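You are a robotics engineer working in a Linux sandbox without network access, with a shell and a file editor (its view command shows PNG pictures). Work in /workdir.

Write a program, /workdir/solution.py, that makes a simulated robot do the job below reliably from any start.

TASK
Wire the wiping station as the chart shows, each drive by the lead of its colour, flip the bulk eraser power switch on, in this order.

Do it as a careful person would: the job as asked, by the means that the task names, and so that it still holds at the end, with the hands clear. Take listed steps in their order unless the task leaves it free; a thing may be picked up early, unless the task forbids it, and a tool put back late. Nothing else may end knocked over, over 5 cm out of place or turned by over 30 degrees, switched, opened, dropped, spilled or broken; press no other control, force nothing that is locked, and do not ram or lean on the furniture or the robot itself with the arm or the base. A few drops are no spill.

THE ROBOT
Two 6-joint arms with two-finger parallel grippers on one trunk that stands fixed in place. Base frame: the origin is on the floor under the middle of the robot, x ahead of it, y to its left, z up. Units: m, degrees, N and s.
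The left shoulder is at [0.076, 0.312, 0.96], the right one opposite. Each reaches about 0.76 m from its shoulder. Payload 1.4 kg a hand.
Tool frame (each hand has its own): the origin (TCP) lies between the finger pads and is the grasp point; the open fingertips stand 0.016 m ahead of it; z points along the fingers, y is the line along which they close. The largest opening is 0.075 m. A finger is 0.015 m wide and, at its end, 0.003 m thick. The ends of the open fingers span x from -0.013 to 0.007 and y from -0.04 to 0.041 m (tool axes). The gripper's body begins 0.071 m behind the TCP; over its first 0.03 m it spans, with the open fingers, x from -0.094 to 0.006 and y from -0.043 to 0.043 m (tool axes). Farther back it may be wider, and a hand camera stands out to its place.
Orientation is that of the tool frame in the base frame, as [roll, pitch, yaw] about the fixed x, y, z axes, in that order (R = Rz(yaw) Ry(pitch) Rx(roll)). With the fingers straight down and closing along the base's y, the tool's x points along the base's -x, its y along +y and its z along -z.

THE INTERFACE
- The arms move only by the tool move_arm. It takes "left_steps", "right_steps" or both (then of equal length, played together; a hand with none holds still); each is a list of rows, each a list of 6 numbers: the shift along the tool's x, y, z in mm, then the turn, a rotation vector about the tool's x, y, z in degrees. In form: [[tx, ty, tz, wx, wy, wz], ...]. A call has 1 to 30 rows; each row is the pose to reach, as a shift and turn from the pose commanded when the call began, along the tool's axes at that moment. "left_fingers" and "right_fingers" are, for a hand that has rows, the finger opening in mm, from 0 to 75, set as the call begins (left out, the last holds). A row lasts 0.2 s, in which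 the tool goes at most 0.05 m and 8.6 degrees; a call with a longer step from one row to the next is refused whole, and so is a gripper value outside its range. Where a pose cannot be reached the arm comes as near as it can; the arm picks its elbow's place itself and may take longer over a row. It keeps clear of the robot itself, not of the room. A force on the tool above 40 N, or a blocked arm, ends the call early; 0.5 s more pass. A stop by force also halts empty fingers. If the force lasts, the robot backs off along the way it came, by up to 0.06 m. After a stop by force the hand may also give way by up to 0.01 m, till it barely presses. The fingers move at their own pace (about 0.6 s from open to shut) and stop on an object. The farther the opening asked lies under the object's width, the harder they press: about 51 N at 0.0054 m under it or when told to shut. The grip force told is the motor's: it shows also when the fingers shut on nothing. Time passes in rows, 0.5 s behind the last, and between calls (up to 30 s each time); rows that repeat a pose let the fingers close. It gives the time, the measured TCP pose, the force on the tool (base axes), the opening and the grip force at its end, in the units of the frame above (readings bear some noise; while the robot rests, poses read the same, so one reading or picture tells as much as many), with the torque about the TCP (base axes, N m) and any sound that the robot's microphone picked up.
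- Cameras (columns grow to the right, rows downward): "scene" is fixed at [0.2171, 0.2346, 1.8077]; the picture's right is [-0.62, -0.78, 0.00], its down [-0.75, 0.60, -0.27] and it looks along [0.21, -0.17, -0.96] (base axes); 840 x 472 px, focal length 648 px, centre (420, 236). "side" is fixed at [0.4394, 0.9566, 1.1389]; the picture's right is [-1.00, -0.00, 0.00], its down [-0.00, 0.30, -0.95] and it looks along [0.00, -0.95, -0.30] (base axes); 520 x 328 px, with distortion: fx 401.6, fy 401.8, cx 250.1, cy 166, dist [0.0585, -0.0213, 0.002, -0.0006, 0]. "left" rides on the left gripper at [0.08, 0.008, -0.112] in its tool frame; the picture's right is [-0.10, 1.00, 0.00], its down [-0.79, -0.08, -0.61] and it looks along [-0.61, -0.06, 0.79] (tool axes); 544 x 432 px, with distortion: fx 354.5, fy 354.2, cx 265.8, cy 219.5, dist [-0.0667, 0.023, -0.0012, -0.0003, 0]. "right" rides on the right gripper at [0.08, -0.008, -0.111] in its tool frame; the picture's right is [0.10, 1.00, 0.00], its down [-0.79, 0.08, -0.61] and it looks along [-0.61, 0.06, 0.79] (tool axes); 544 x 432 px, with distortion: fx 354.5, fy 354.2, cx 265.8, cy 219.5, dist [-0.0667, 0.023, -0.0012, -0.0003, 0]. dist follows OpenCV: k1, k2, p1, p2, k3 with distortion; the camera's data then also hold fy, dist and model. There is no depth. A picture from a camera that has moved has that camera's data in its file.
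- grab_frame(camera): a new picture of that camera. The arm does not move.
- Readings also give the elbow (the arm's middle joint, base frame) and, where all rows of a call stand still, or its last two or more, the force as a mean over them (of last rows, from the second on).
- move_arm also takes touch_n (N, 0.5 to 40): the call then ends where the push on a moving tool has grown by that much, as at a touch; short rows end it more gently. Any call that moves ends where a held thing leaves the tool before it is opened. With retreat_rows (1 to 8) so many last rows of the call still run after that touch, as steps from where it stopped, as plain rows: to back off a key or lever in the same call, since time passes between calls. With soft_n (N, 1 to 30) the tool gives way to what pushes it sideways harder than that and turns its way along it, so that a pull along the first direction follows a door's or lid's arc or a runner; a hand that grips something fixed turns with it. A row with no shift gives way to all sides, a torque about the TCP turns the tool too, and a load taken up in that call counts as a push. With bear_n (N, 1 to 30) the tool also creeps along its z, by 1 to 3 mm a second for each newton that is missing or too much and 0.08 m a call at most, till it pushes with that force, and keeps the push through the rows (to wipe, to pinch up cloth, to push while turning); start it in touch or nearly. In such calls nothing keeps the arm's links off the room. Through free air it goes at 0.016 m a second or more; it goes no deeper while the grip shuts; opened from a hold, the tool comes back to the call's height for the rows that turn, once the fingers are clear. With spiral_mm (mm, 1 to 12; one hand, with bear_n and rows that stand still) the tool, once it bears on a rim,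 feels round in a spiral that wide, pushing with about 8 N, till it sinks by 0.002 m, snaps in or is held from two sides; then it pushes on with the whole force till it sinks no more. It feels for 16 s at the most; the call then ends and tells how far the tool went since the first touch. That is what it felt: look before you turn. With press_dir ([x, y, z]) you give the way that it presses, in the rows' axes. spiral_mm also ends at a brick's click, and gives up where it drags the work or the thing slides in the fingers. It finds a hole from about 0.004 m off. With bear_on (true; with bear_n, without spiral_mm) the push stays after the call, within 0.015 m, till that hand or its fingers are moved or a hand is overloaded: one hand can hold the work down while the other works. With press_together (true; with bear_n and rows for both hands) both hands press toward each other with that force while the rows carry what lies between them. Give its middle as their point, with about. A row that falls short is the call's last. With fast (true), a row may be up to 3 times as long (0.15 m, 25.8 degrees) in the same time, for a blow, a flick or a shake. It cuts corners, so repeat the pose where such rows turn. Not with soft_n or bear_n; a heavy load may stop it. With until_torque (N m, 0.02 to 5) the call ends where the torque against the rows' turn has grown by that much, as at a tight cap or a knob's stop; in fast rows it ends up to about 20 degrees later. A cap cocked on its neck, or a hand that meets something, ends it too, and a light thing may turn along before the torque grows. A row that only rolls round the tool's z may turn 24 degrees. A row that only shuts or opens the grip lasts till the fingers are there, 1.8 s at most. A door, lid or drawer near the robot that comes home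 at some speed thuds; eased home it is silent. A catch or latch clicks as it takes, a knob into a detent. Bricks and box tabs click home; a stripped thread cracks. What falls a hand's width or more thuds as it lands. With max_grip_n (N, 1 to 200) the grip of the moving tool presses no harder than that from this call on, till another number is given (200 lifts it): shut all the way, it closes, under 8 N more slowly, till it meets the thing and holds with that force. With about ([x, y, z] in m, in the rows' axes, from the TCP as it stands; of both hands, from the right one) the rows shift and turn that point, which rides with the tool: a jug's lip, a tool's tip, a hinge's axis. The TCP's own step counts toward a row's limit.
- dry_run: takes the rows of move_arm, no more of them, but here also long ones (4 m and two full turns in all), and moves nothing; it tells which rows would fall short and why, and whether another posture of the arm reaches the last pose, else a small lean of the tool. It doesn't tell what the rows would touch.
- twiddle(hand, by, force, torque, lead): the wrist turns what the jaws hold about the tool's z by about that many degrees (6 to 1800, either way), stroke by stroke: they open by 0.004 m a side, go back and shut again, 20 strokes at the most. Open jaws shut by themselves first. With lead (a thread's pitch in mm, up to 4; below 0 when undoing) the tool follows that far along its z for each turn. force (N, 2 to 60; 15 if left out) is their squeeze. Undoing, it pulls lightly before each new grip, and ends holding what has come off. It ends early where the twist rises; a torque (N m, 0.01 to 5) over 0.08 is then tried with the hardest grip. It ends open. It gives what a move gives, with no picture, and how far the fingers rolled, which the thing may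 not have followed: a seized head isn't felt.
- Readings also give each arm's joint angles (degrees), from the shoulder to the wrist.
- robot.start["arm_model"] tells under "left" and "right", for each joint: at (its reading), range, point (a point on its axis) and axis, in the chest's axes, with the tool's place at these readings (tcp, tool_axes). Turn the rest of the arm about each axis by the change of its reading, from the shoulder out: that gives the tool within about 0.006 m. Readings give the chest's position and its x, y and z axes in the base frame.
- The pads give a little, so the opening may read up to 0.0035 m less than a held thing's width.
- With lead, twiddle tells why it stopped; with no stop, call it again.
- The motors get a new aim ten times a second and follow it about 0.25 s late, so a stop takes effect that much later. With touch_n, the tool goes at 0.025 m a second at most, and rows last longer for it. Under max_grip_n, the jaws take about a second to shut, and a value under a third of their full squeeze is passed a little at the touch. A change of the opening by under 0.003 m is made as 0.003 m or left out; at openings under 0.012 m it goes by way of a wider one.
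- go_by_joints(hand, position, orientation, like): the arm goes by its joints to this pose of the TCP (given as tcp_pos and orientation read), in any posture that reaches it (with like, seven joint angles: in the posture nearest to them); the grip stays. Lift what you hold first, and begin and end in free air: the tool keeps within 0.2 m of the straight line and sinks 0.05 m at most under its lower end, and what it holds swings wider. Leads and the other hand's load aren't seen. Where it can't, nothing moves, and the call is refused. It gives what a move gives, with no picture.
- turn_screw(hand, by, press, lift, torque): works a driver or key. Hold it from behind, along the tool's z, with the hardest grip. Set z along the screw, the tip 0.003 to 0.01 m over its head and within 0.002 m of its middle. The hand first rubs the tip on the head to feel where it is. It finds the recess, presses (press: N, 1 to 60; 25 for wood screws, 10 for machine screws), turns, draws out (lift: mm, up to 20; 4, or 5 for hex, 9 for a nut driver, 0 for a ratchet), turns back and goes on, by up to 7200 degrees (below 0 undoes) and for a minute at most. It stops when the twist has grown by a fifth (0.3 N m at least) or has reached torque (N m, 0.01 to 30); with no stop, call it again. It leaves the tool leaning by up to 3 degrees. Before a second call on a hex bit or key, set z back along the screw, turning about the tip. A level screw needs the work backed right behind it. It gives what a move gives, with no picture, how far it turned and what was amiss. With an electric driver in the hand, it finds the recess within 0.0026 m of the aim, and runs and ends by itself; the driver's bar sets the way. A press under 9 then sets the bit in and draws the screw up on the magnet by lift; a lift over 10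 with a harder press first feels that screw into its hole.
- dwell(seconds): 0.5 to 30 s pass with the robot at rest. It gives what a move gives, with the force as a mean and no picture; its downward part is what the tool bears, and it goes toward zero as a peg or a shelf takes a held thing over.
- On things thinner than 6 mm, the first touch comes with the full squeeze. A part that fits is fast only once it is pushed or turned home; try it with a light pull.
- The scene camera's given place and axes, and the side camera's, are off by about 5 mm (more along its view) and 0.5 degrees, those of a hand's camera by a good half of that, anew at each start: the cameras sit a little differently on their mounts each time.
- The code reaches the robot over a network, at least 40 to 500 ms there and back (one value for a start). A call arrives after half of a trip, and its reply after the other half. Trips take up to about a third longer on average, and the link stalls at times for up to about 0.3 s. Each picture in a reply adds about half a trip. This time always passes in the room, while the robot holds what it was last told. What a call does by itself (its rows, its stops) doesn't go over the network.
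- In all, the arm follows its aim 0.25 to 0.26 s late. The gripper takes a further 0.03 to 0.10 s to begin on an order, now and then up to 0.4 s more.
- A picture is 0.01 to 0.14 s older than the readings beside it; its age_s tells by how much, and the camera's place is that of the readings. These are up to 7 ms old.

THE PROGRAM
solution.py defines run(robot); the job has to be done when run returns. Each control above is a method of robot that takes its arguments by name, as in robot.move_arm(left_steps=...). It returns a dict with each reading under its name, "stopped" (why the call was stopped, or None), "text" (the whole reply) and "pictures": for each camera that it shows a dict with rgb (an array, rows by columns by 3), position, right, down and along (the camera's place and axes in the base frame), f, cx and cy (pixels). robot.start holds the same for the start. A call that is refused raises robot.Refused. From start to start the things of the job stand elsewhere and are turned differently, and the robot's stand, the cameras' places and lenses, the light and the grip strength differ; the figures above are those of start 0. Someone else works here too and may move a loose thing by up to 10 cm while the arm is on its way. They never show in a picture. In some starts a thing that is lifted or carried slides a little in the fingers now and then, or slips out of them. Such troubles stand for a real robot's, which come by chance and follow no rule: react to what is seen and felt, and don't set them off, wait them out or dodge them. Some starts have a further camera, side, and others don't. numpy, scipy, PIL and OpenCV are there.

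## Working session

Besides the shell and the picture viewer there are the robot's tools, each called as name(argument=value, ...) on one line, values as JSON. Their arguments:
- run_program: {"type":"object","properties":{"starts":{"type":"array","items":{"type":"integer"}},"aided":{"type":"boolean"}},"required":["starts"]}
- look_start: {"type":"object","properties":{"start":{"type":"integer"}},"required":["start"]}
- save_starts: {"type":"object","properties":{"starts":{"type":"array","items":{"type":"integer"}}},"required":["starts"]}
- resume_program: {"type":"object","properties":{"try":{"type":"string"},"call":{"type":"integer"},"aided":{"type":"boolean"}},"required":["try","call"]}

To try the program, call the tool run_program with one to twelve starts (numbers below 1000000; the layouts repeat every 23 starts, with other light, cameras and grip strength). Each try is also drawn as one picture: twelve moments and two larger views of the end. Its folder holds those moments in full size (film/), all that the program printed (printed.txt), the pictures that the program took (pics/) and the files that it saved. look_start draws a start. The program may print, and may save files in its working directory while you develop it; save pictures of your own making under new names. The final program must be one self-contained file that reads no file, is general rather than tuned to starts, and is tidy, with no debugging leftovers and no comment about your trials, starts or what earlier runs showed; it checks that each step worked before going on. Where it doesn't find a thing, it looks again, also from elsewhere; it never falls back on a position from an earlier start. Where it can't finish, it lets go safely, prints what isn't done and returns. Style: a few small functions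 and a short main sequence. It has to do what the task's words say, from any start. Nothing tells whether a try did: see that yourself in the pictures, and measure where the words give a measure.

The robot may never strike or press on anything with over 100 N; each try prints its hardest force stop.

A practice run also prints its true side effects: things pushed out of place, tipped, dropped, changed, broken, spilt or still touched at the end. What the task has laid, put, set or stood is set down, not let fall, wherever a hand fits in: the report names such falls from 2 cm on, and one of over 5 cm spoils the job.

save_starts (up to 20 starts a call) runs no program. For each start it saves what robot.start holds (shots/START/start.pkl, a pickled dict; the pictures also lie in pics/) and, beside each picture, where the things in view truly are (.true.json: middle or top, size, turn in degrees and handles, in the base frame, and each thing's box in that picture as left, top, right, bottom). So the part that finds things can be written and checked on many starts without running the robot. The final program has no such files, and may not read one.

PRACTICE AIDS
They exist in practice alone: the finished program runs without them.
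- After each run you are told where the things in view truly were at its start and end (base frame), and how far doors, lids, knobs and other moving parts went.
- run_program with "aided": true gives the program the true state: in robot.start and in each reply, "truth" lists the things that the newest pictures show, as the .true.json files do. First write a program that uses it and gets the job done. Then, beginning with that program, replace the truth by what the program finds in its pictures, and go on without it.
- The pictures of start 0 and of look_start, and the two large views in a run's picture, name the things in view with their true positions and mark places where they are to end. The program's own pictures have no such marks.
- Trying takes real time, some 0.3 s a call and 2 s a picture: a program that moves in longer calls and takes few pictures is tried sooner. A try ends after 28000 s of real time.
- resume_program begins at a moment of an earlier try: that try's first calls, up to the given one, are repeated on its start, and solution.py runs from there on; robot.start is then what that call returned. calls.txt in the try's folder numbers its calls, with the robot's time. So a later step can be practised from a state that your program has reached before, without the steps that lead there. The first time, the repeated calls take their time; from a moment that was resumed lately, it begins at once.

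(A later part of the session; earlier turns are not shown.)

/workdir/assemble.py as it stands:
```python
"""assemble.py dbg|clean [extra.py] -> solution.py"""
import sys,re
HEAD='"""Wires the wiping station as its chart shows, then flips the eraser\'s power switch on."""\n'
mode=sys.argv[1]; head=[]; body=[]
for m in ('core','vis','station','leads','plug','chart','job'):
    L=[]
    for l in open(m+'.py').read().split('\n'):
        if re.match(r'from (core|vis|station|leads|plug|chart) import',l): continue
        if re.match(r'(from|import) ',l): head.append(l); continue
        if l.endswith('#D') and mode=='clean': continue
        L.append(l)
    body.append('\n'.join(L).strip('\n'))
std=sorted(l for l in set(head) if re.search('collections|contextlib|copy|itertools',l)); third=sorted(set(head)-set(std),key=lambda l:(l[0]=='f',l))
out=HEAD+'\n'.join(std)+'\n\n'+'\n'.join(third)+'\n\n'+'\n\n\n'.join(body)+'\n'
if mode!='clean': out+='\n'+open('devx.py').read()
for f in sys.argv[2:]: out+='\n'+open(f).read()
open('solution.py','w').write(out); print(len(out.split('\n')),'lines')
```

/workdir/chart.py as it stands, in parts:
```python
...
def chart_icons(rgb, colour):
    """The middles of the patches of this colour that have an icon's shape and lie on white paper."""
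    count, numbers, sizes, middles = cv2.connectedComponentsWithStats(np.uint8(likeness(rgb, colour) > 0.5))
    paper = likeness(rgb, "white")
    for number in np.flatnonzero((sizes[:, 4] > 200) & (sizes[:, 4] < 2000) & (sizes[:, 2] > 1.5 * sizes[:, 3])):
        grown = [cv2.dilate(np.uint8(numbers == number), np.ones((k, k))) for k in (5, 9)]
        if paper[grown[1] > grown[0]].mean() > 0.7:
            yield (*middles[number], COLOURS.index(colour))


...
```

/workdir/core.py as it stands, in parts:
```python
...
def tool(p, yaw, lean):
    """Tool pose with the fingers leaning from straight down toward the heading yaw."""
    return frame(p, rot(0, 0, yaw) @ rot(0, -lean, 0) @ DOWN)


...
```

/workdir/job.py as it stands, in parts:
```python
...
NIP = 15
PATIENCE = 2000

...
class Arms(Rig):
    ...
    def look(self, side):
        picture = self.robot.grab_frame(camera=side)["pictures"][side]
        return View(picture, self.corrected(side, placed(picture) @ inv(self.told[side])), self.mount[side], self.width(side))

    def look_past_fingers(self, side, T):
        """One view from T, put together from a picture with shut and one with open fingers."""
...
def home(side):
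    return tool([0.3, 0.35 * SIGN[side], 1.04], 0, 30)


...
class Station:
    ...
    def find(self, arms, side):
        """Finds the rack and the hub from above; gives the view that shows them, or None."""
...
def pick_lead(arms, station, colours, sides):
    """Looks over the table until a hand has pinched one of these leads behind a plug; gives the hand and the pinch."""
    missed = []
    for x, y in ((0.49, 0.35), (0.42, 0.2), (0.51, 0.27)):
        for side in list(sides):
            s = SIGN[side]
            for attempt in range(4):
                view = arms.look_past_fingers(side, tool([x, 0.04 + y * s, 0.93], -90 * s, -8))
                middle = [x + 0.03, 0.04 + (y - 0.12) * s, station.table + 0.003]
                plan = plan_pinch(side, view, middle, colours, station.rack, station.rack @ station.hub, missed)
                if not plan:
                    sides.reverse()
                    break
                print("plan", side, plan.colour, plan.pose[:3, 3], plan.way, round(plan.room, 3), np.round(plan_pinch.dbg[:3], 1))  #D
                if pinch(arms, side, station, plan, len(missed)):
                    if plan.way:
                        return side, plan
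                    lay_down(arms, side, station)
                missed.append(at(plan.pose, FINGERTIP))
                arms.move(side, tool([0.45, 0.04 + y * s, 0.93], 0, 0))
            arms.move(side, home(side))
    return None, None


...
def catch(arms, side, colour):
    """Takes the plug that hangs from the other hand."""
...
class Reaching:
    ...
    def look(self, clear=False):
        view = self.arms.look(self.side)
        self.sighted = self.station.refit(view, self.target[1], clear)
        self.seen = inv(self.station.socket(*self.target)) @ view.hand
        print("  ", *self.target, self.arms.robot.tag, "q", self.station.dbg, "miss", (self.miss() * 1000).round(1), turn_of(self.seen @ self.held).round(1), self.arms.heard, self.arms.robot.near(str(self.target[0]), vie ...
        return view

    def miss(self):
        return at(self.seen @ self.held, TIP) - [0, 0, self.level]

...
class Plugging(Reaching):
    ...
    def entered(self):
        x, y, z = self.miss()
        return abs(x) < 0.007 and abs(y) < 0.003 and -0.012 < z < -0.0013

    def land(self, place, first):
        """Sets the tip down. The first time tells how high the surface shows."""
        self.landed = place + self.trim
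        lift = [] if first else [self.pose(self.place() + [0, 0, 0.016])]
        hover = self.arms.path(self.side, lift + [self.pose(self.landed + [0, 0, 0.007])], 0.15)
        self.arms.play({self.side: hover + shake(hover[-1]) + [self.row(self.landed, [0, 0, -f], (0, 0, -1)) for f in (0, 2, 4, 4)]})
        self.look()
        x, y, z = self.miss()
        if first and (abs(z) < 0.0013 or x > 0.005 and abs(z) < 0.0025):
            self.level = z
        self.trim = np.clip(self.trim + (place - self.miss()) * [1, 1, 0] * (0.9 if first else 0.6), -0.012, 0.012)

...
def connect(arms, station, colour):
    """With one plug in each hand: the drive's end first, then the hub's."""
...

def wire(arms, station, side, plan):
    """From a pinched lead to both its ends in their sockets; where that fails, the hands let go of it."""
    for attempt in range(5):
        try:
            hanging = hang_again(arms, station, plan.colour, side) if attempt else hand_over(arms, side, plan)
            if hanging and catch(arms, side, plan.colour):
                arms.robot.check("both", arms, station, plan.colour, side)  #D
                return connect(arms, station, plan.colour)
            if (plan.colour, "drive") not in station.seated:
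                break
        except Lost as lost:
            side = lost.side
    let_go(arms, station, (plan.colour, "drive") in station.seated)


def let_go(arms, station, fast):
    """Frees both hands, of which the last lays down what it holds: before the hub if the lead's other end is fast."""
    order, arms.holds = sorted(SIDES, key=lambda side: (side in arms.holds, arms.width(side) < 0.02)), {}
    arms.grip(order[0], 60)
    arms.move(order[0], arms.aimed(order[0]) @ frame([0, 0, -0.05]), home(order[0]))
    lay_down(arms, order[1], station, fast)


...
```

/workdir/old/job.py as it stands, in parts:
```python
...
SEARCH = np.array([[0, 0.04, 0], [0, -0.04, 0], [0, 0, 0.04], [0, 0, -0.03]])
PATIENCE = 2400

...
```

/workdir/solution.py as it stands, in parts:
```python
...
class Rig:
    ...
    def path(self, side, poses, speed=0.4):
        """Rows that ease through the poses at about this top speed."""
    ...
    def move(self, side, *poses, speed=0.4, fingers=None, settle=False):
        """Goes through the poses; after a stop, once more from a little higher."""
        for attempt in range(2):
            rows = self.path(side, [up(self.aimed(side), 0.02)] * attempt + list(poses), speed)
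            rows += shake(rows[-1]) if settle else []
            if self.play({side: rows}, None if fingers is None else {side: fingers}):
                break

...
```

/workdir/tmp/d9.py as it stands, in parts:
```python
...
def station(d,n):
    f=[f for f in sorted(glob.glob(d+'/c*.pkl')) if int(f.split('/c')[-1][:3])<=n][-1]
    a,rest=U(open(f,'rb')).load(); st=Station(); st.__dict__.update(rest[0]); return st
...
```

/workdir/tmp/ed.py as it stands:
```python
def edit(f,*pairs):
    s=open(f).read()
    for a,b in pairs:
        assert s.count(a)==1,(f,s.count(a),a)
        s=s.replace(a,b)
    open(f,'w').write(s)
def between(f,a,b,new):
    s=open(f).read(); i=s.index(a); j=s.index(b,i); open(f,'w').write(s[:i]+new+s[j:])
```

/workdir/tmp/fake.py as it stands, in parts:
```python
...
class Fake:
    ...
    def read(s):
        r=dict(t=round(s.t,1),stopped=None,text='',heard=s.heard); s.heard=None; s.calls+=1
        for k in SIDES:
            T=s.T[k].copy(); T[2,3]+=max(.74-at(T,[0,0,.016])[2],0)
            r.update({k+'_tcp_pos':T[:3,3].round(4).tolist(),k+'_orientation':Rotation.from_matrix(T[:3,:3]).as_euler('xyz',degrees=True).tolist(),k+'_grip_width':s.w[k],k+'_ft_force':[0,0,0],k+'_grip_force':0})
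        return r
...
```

```bash
cd /workdir; grep -n -E "^SEAT|snap" runs/036_start100/log.txt | cut -c1-150; for s in 60 138 48; do echo == $s; grep -E "^plan|pinched|LAY DOWN|touch " runs/036_start$s/log.txt | cut -c1-130; done
```

```text
88:  #85 move t=164.3 (864s) l:[0.5682, 0.1247, 0.8564] w=0.0161 F=[1.3, -1.0, 1.7] seat  snap
89:SEAT 18 snap
102:  #97 move t=187.3 (1004s) r:[0.4521, 0.1697, 0.8019] w=0.0161 F=[0.3, 0.5, 0.2] seat  snap
103:SEAT 18 snap
155:SEAT 18 
158:SEAT 21 
160:  #148 move t=297.6 (1658s) l:[0.5671, 0.0814, 0.8578] w=0.0161 F=[-2.4, 0.4, -1.3] seat  snap
161:SEAT 22 snap
175:SEAT 18 
177:  #162 move t=323.6 (1838s) r:[0.4628, 0.0151, 0.7983] w=0.0161 F=[0.5, 0.7, 1.0] seat  snap
178:SEAT 21 snap
233:  #213 move t=435.9 (2460s) l:[0.5566, 0.1673, 0.8562] w=0.0161 F=[0.3, -0.9, -0.2] seat  snap
234:SEAT 18 snap
249:  #227 move t=463.7 (2658s) r:[0.4596, 0.0903, 0.8005] w=0.0161 F=[1.9, 3.8, 0.4] seat  snap
250:SEAT 18 snap
312:  #285 move t=595.7 (3419s) l:[0.5727, 0.0374, 0.8601] w=0.0161 F=[-2.6, 0.9, 5.0] draw_back  snap
313:   blue drive 286_ldraw_back q 0.85 [584.3  47.1 845.4] [-0.1  0.3  5.6] miss [-0.4  0.1 -7.6] [-0.4 -0.4  0.6] snap 
326:  #298 move t=619.7 (3646s) r:[0.4567, 0.1304, 0.7993] w=0.0161 F=[2.0, 3.8, -0.7] seat  snap
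327:SEAT 18 snap
389:  #354 move t=752.5 (4449s) l:[0.5787, -0.0063, 0.8619] w=0.0161 F=[1.0, -1.3, 0.3] seat  snap
390:SEAT 18 snap
407:  #370 move t=786.2 (4725s) r:[0.4557, -0.0249, 0.7989] w=0.0161 F=[0.7, 1.5, -0.5] seat  snap
408:SEAT 18 snap
465:  #423 move t=903.3 (5430s) r:[0.5829, -0.0421, 0.8764] w=0.0161 F=[-1.0, -0.7, 2.1] seat  snap
466:SEAT 18 snap
479:  #435 move t=926.6 (5627s) l:[0.4665, 0.0436, 0.7838] w=0.0161 F=[3.5, -3.7, -2.1] seat  snap
480:SEAT 18 snap
== 60
plan left yellow [0.423  0.37   0.7576] 0.08000000000000004 0.04 [ 2.1 69.8  0. ]
  touch 0.7403 off [ 0.0033 -0.0038 -0.    ] 36.0
  pinched 0.0032 15.5
plan left green [0.514  0.372  0.7576] 0.07600000000000004 0.04 [ 2.6 75.5  0. ]
  touch 0.7409 off [ 0.0034 -0.0026  0.    ] 36.0
  pinched 0.0032 15.3
plan left red [0.6258 0.3556 0.7564] 0.10000000000000006 0.04 [ 5.2 63.3 40. ]
  touch 0.741 off [-0.0031 -0.0015  0.0076] 36.0
  pinched 0.003 18.1
plan right white [ 0.369  -0.284   0.7576] 0.08000000000000004 0.024 [   2.  -113.2    0. ]
  touch 0.7374 off [ 0.0045  0.0059 -0.0001] 30.054219976656206
  pinched 0.0035 12.4
plan right orange [ 0.513  -0.185   0.7576] None 0.04 [ 10.6 115.1   0. ]
  touch 0.7378 off [ 0.0029 -0.0029 -0.    ] 36.0
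  pinched 0.003 16.4
LAY DOWN right
plan right orange [ 0.358  -0.265   0.7576] None 0.012 [ 13.6 357.8   0. ]
  touch 0.7375 off [0.0027 0.0001 0.    ] 14.0
  pinched 0.0027 25.4
LAY DOWN right
plan right blue [ 0.578  -0.296   0.7576] 0.08000000000000004 0.034 [  3.  -93.9   0. ]
  touch 0.7372 off [ 0.0014  0.005  -0.    ] 36.0
  pinched 0.0035 9.9
plan right orange [ 0.496  -0.277   0.7576] 0.06000000000000003 0.04 [   4.7 -112.1    0. ]
  touch 0.7373 off [0.003  0.0039 0.    ] 36.0
  pinched 0.003 16.5
== 138
plan left yellow [0.371  0.378  0.7562] 0.07800000000000004 0.04 [  1.9 101.4   0. ]
  touch 0.7368 off [ 0.0024 -0.0041 -0.    ] 36.0
  pinched 0.003 18.4
plan left green [0.408  0.266  0.7562] 0.06000000000000003 0.02 [ 2.4 27.3  0. ]
  touch 0.7376 off [ 0.0025 -0.0017  0.    ] 22.931942868675186
  pinched 0.003 17.4
plan left red [0.541  0.354  0.7562] 0.08000000000000004 0.04 [  2.7 100.7   0. ]
  touch 0.7364 off [ 0.0027 -0.0049 -0.    ] 36.0
  pinched 0.0033 19.8
plan right white [ 0.381  -0.261   0.7562] 0.08000000000000004 0.04 [  6.9 -89.    0. ]
  touch 0.7383 off [ 0.0025  0.0097 -0.0001] 36.0
  pinched 0.0033 15.8
plan right orange [ 0.513  -0.254   0.7562] 0.08000000000000004 0.005 [ 10.2 -94.2   0. ]
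  touch 0.7476 off [0.0015 0.0027 0.    ] 14.0
  pinched 0.0 12.8
plan right orange [ 0.464  -0.2     0.7562] None 0.037 [10.3 71.4  0. ]
  touch 0.7384 off [-0.0005 -0.006   0.    ] 36.0
  pinched 0.003 16.2
LAY DOWN right
plan right orange [ 0.414  -0.249   0.7562] 0.10200000000000006 0.024 [   2.6 -104.1    0. ]
  touch 0.7382 off [ 0.003   0.0108 -0.0002] 30.672145700572017
  touch 0.7378 off [ 0.0012 -0.0015  0.0001] 30.672145700572017
  pinched 0.003 17.1
plan right blue [ 0.45   -0.324   0.7562] 0.07800000000000004 0.032 [  2.3 -91.    0. ]
  touch 0.7381 off [ 0.0014  0.0094 -0.0001] 36.0
  pinched 0.003 16.5
== 48
plan left green [0.429  0.327  0.7567] 0.08000000000000004 0.04 [  2.1 116.6   0. ]
  touch 0.7386 off [ 0.0023 -0.0012  0.    ] 36.0
  pinched 0.003 18.3
plan left red [0.6575 0.3574 0.7556] 0.07800000000000004 0.04 [ 4.1 51.2 40. ]
  touch 0.7382 off [-0.0023 -0.0006  0.007 ] 36.0
  pinched 0.0006 39.6
plan left red [0.6419 0.3427 0.7566] 0.062000000000000034 0.04 [ 4.2 47.3 30. ]
  touch 0.7385 off [-0.005  -0.0019  0.0062] 36.0
  pinched 0.0029 18.5
plan left yellow [0.337  0.246  0.7567] None 0.022 [  9.7 296.1   0. ]
  touch 0.7393 off [0.0014 0.0003 0.    ] 25.09297049904709
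  pinched 0.0032 17.4
LAY DOWN left
plan left yellow [0.391  0.236  0.7567] 0.07800000000000004 0.04 [ 2.  87.6  0. ]
  touch 0.739 off [ 0.0014 -0.0028  0.    ] 36.0
  pinched 0.003 19.4
plan right white [ 0.386  -0.162   0.7567] 0.08000000000000004 0.04 [  1.9 -87.1   0. ]
  touch 0.7374 off [ 0.0028  0.0051 -0.    ] 36.0
  pinched 0.003 18.3
plan right blue [ 0.507  -0.302   0.7567] 0.09200000000000005 0.021 [  2.8 -83.2   0. ]
  touch 0.7364 off [-0.     0.005 -0.   ] 23.240274228612527
  touch 0.7363 off [ 0.0017 -0.0012  0.    ] 23.240274228612527
  pinched 0.0032 17.8
plan right orange [ 0.437  -0.224   0.7567] 0.08000000000000004 0.04 [  2.2 -88.2   0. ]
  touch 0.7369 off [ 0.0033  0.0061 -0.0001] 36.0
  pinched 0.003 18.9
```

View /workdir/runs/036_start100/film.png

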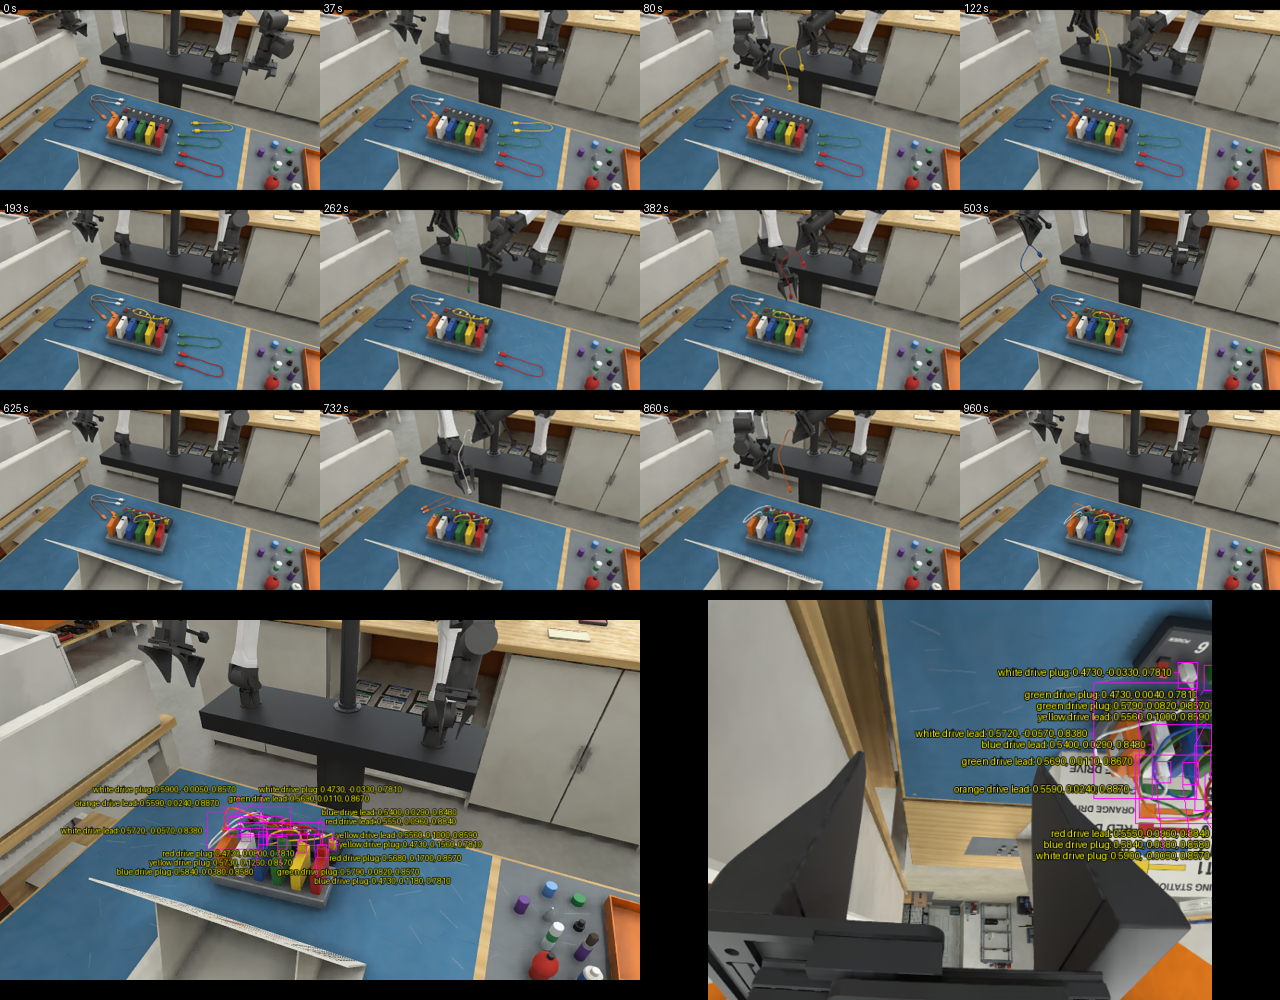

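```bash
cd /workdir; cp job.py old/job_036.py; python3 - <<'E'
import sys; sys.path.insert(0,'tmp')
from ed import *
edit('job.py',
('''where that fails, the hands let go of it."""''','''where that fails, it is laid down and this gives False."""'''),
("            if hanging and catch(arms, side, plan.colour):\n","            if hanging and attempt < 4 and catch(arms, side, plan.colour):\n"),
("                return connect(arms, station, plan.colour)\n","                connect(arms, station, plan.colour)\n                return True\n"),
("""    let_go(arms, station, (plan.colour, "drive") in station.seated)
""","""    let_go(arms, station, (plan.colour, "drive") in station.seated)
    return False
"""),
("""        wire(arms, station, side, plan)
""","""        if not wire(arms, station, side, plan):
            station.find(arms, side)
            arms.move(side, home(side))
"""),
("PATIENCE = 2000","PATIENCE = 2400"))
E
python3 assemble.py clean; python3 -m pyflakes solution.py 2>&1 | head; grep -n "#\|print(\|dbg\|open(\|pickle" solution.py; awk 'length>140' solution.py | wc -l; python3 - <<'E'
import ast,re,collections
src=open('/workdir/solution.py').read(); t=ast.parse(src)
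names=collections.Counter(re.findall(r'[A-Za-z_]\w*',src))
for n in ast.walk(t):
    if isinstance(n,(ast.FunctionDef,ast.ClassDef)) and names[n.name]<2: print('unused def',n.name)
    if isinstance(n,ast.FunctionDef):
        st={x.id for x in ast.walk(n) if isinstance(x,ast.Name) and isinstance(x.ctx,ast.Store)}|{a.arg for a in n.args.args}
        ld={x.id for x in ast.walk(n) if isinstance(x,ast.Name) and isinstance(x.ctx,ast.Load)}
        if st-ld-{'_','self'}: print(n.name,'unused',st-ld-{'_','self'})
for n in t.body:
    if isinstance(n,ast.Assign):
        for x in ast.walk(n.targets[0]):
            if isinstance(x,ast.Name) and names[x.id]<2: print('unused const',x.id)
at_st={x.attr for x in ast.walk(t) if isinstance(x,ast.Attribute) and isinstance(x.ctx,ast.Store)}; at_ld={x.attr for x in ast.walk(t) if isinstance(x,ast.Attribute) and isinstance(x.ctx,ast.Load)}
print('attrs unused',at_st-at_ld)
print(sorted(((n.end_lineno-n.lineno+1,n.name) for n in ast.walk(t) if isinstance(n,ast.FunctionDef)),reverse=True)[:8])
E
cat tmp/fake.py
```

```text
1311 lines
python3.13: No module named pyflakes
367:def white_print(view):
395:    maps = np.dstack([cv2.GaussianBlur(a, (0, 0), 4) for a in (white_print(view), likeness(view.rgb, "red"))])
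538:# Edges of a held plug that face the camera: x, then y and z of both ends (mm), and a weight.
1298:        return print("Nothing done: the station or its chart was not found.")
1308:        print("Not done: the leads", ", ".join(todo()), "are not wired, and the switch is still off.")
1310:        print("Not done: all leads are wired, but the switch is still off.")
0
chart_icons unused {'count'}
pick_lead unused {'attempt'}
unused def run
land unused {'y'}
draw_back unused {'z'}
attrs unused set()
[(34, 'pinch'), (22, 'fit'), (21, 'pick_lead'), (20, 'spot'), (20, 'refit'), (20, 'catch'), (20, 'cable_spots'), (19, 'play')]
"""kinematic dry run of solution.py with canned pictures and stubbed close-up vision: fake.py src slip_rate seed"""
import sys,os,pickle,glob,traceback; sys.path.insert(0,'/workdir'); os.environ['FAKE']='1'
import solution as M
from solution import *
SRC=sys.argv[1] if len(sys.argv)>1 else '4'; RATE=float(sys.argv[2]) if len(sys.argv)>2 else 0; dice=np.random.default_rng(int(sys.argv[3]) if len(sys.argv)>3 else 1)
class Fake:
    class Refused(Exception): pass
    def __init__(s):
        s.start=pickle.load(open(f'/workdir/runs/019_start{SRC}/rec.pkl','rb'))[2]; s.t=0; s.w={k:.075 for k in SIDES}; s.heard=None; s.k=0; s.calls=s.pics=0
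        s.T={k:frame(s.start[k+'_tcp_pos'],Rotation.from_euler('xyz',s.start[k+'_orientation'],degrees=True).as_matrix()) for k in SIDES}
        s.mount={k:inv(s.T[k])@M.placed(s.start['pictures'][k]) for k in SIDES}
    def read(s):
        r=dict(t=round(s.t,1),stopped=None,text='',heard=s.heard); s.heard=None; s.calls+=1
        for k in SIDES:
            T=s.T[k].copy(); T[2,3]+=max(.74-at(T,[0,0,.016])[2],0)
            r.update({k+'_tcp_pos':T[:3,3].round(4).tolist(),k+'_orientation':Rotation.from_matrix(T[:3,:3]).as_euler('xyz',degrees=True).tolist(),k+'_grip_width':s.w[k],k+'_ft_force':[0,0,0],k+'_grip_force':0})
        return r
    def go_by_joints(s,**k): s.t+=.7; return s.read()
    def dwell(s,seconds): s.t+=seconds; return s.read()
    def move_arm(s,fast=True,**kw):
        where=' < '.join(f.name+':'+str(f.lineno) for f in traceback.extract_stack()[::-1] if f.name not in('move_arm','call','play','move','grip','together','<module>'))[:70]
        for k in SIDES:
            if k+'_steps' in kw:
                rows=np.array(kw[k+'_steps']); assert 1<=len(rows)<=30 and np.isfinite(rows).all(),where
                P=[s.T[k]]+[s.T[k]@frame(r[:3]/1000,rot(r[3:])) for r in rows]
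                big=max(norm(turn_of(inv(a)@b)) for a,b in zip(P,P[1:]))
                assert all(norm(a[:3,3]-b[:3,3])<.15 for a,b in zip(P,P[1:])) and big<25.8,where
                if big>22: print('BIG TURN',k,round(big,1),where)
                m=min(slack(k,T) for T in P)
                if m<5: print('LOW SLACK',k,round(m,1),where)
                s.T[k]=P[-1]
                if 'seat' in where and dice.random()>8*RATE: s.heard='snap'
            if k+'_fingers' in kw: s.w[k]=kw[k+'_fingers']/1000*(kw[k+'_fingers']>2) or (.002 if s.T[k][2,3]<.77 and 'pinch' in where else .016 if where.startswith(('close_on','unplug','tilt_lever')) and dice.random()>8*RATE else 0)
            if s.w[k] in(.016,.002) and dice.random()<RATE: s.w[k]=0
        s.t+=.6+.2*len(rows); return s.read()
    def grab_frame(s,camera):
        s.pics+=1; s.t+=.3
        if camera=='scene': return dict(pictures={})
        f=[f.name for f in traceback.extract_stack()]; tag='survey' if 'survey' in f or 'switch_on' in f else 'over'
        if tag=='survey' and s.T[camera][2,3]>1.03: tag='chart'
        d=SRC if tag!='over' else {'left':'4','right':'5'}[camera]
        g=sorted(glob.glob(f'/workdir/runs/019_start{d}/p*_{camera[0]}{tag}{"A" if s.w[camera]<.03 else "B"}.pkl')) or glob.glob(f'/workdir/runs/019_start4/p*_{camera[0]}{tag}B.pkl')
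        p=dict(pickle.load(open(g[0],'rb'))['pictures'][camera])
        if not('look_past_fingers' in f):
            C=s.T[camera]@s.mount[camera]; p.update(position=C[:3,3],right=C[:3,0],down=C[:3,1],along=C[:3,2])
        return dict(pictures={camera:p})
def find_plug(view,colour,guess,far,tilt):
    if far>.03 and np.allclose(guess[:3,:3],np.eye(3)): return frame(guess[:3,3]+dice.normal(0,.01,3),rot(dice.normal(0,12,3)*[1,1,0])@rot(0,0,dice.uniform(0,180))),2*(dice.random()>10*RATE)
    return guess.copy(),2
find_plug.dbg=(1,1); M.find_plug=find_plug; M.cross_plug=lambda v,p,c:(p[-1].copy(),0.001); M.find_held=lambda v:M.HELD@frame(M.SNUG+dice.normal(0,.0015,3)*[1,0,1]); M.aim_pinch=lambda v,p,astray=0:p.pose
_fit=M.fit; LAST=[]
def fit(views,parts,pose,spread,reaches=(12,5,3)):
    if reaches[0]==60: LAST.append(pose); return pose,1
    return _fit(views,parts,pose,spread,reaches)
M.fit=fit; M.calibrate=lambda s:({k:np.zeros(6) for k in SIDES},LAST[-1],1)
M.Station.refit=lambda *a:True; M.Station.dbg=0
M.Reaching.miss=lambda p:np.array([.004,0,-.0045 if getattr(p,'dragged',0) else 0]); _db=M.Plugging.draw_back
def db(p): _db(p); p.dragged=1
M.Plugging.draw_back=db
if os.path.exists('/workdir/tmp/fake_extra.py'): exec(open('/workdir/tmp/fake_extra.py').read())
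os.makedirs('/tmp/fake_start'+SRC,exist_ok=True); os.chdir('/tmp/fake_start'+SRC)
f=Fake(); M.run(f); print('t',f.t,'calls',f.calls,'pics',f.pics)
os.system('rm -rf /tmp/fake_start'+SRC)
```

```bash
cd /workdir; python3 - <<'E'
import sys; sys.path.insert(0,'tmp')
from ed import *
edit('chart.py',("    count, numbers, sizes, middles =","    _, numbers, sizes, middles ="))
edit('job.py',("            for attempt in range(4):\n                view = arms.look_past_fingers(side, tool([x,","            for _ in range(4):\n                view = arms.look_past_fingers(side, tool([x,"),
("""        self.look()
        x, y, z = self.miss()
        if first""","""        self.look()
        x, _, z = self.miss()
        if first"""),
("""        x, y, z = self.miss()
        ways =""","""        x, y, _ = self.miss()
        ways ="""))
E
python3 assemble.py clean; for a in "0.005 1" "0.03 2" "0.06 3" "0.1 4"; do (timeout 560 python3 tmp/fake.py $( [ "$a" = "0.03 2" ] && echo 4 || echo 4) $a > /tmp/fk_${a// /_}.txt 2>&1 ); echo "== $a"; sort /tmp/fk_${a// /_}.txt | cut -c1-110 | uniq -c | sort -rn | head -8; done
```

```text
1311 lines
== 0.005 1
      1 t 897.0999999999958 calls 411 pics 175
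      1 Not done: all leads are wired, but the switch is still off.
== 0.03 2
      1 t 2449.9000000000033 calls 1246 pics 579
      1 Not done: all leads are wired, but the switch is still off.
      1 LOW SLACK right 4.4 touch_table:840 < pinch:859 < pick_lead:907 < run:1301
      1 LOW SLACK right 4.4 pinch:858 < pick_lead:907 < run:1301
      1 LOW SLACK right 1.0 catch:1026 < wire:1243 < run:1304
      1 LOW SLACK right 1.0 catch:1026 < hand_over:1055 < wire:1242 < run:1304
      1 LOW SLACK left 4.8 catch:1026 < hand_over:1055 < wire:1242 < run:1304
== 0.06 3
      1 t 2442.5000000000023 calls 1354 pics 651
      1 Not done: the leads blue, red, orange, green, white are not wired, and the switch is still off.
      1 LOW SLACK right 3.8 spot:956 < catch:1020 < hand_over:1055 < wire:1242 < run:1304
      1 LOW SLACK right 1.0 catch:1026 < hand_over:1055 < wire:1242 < run:1304
      1 LOW SLACK left 3.9 let_go:1258 < wire:1250 < run:1304
== 0.1 4
      1 t 2412.30000000001 calls 1376 pics 643
      1 Not done: the leads yellow, blue, red, orange, green, white are not wired, and the switch is still off.
```

```bash
cd /workdir; cp solution.py old/solution_clean1.py; md5sum solution.py
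```

```text
7153c5221639182582f5113c893abff0  solution.py
```

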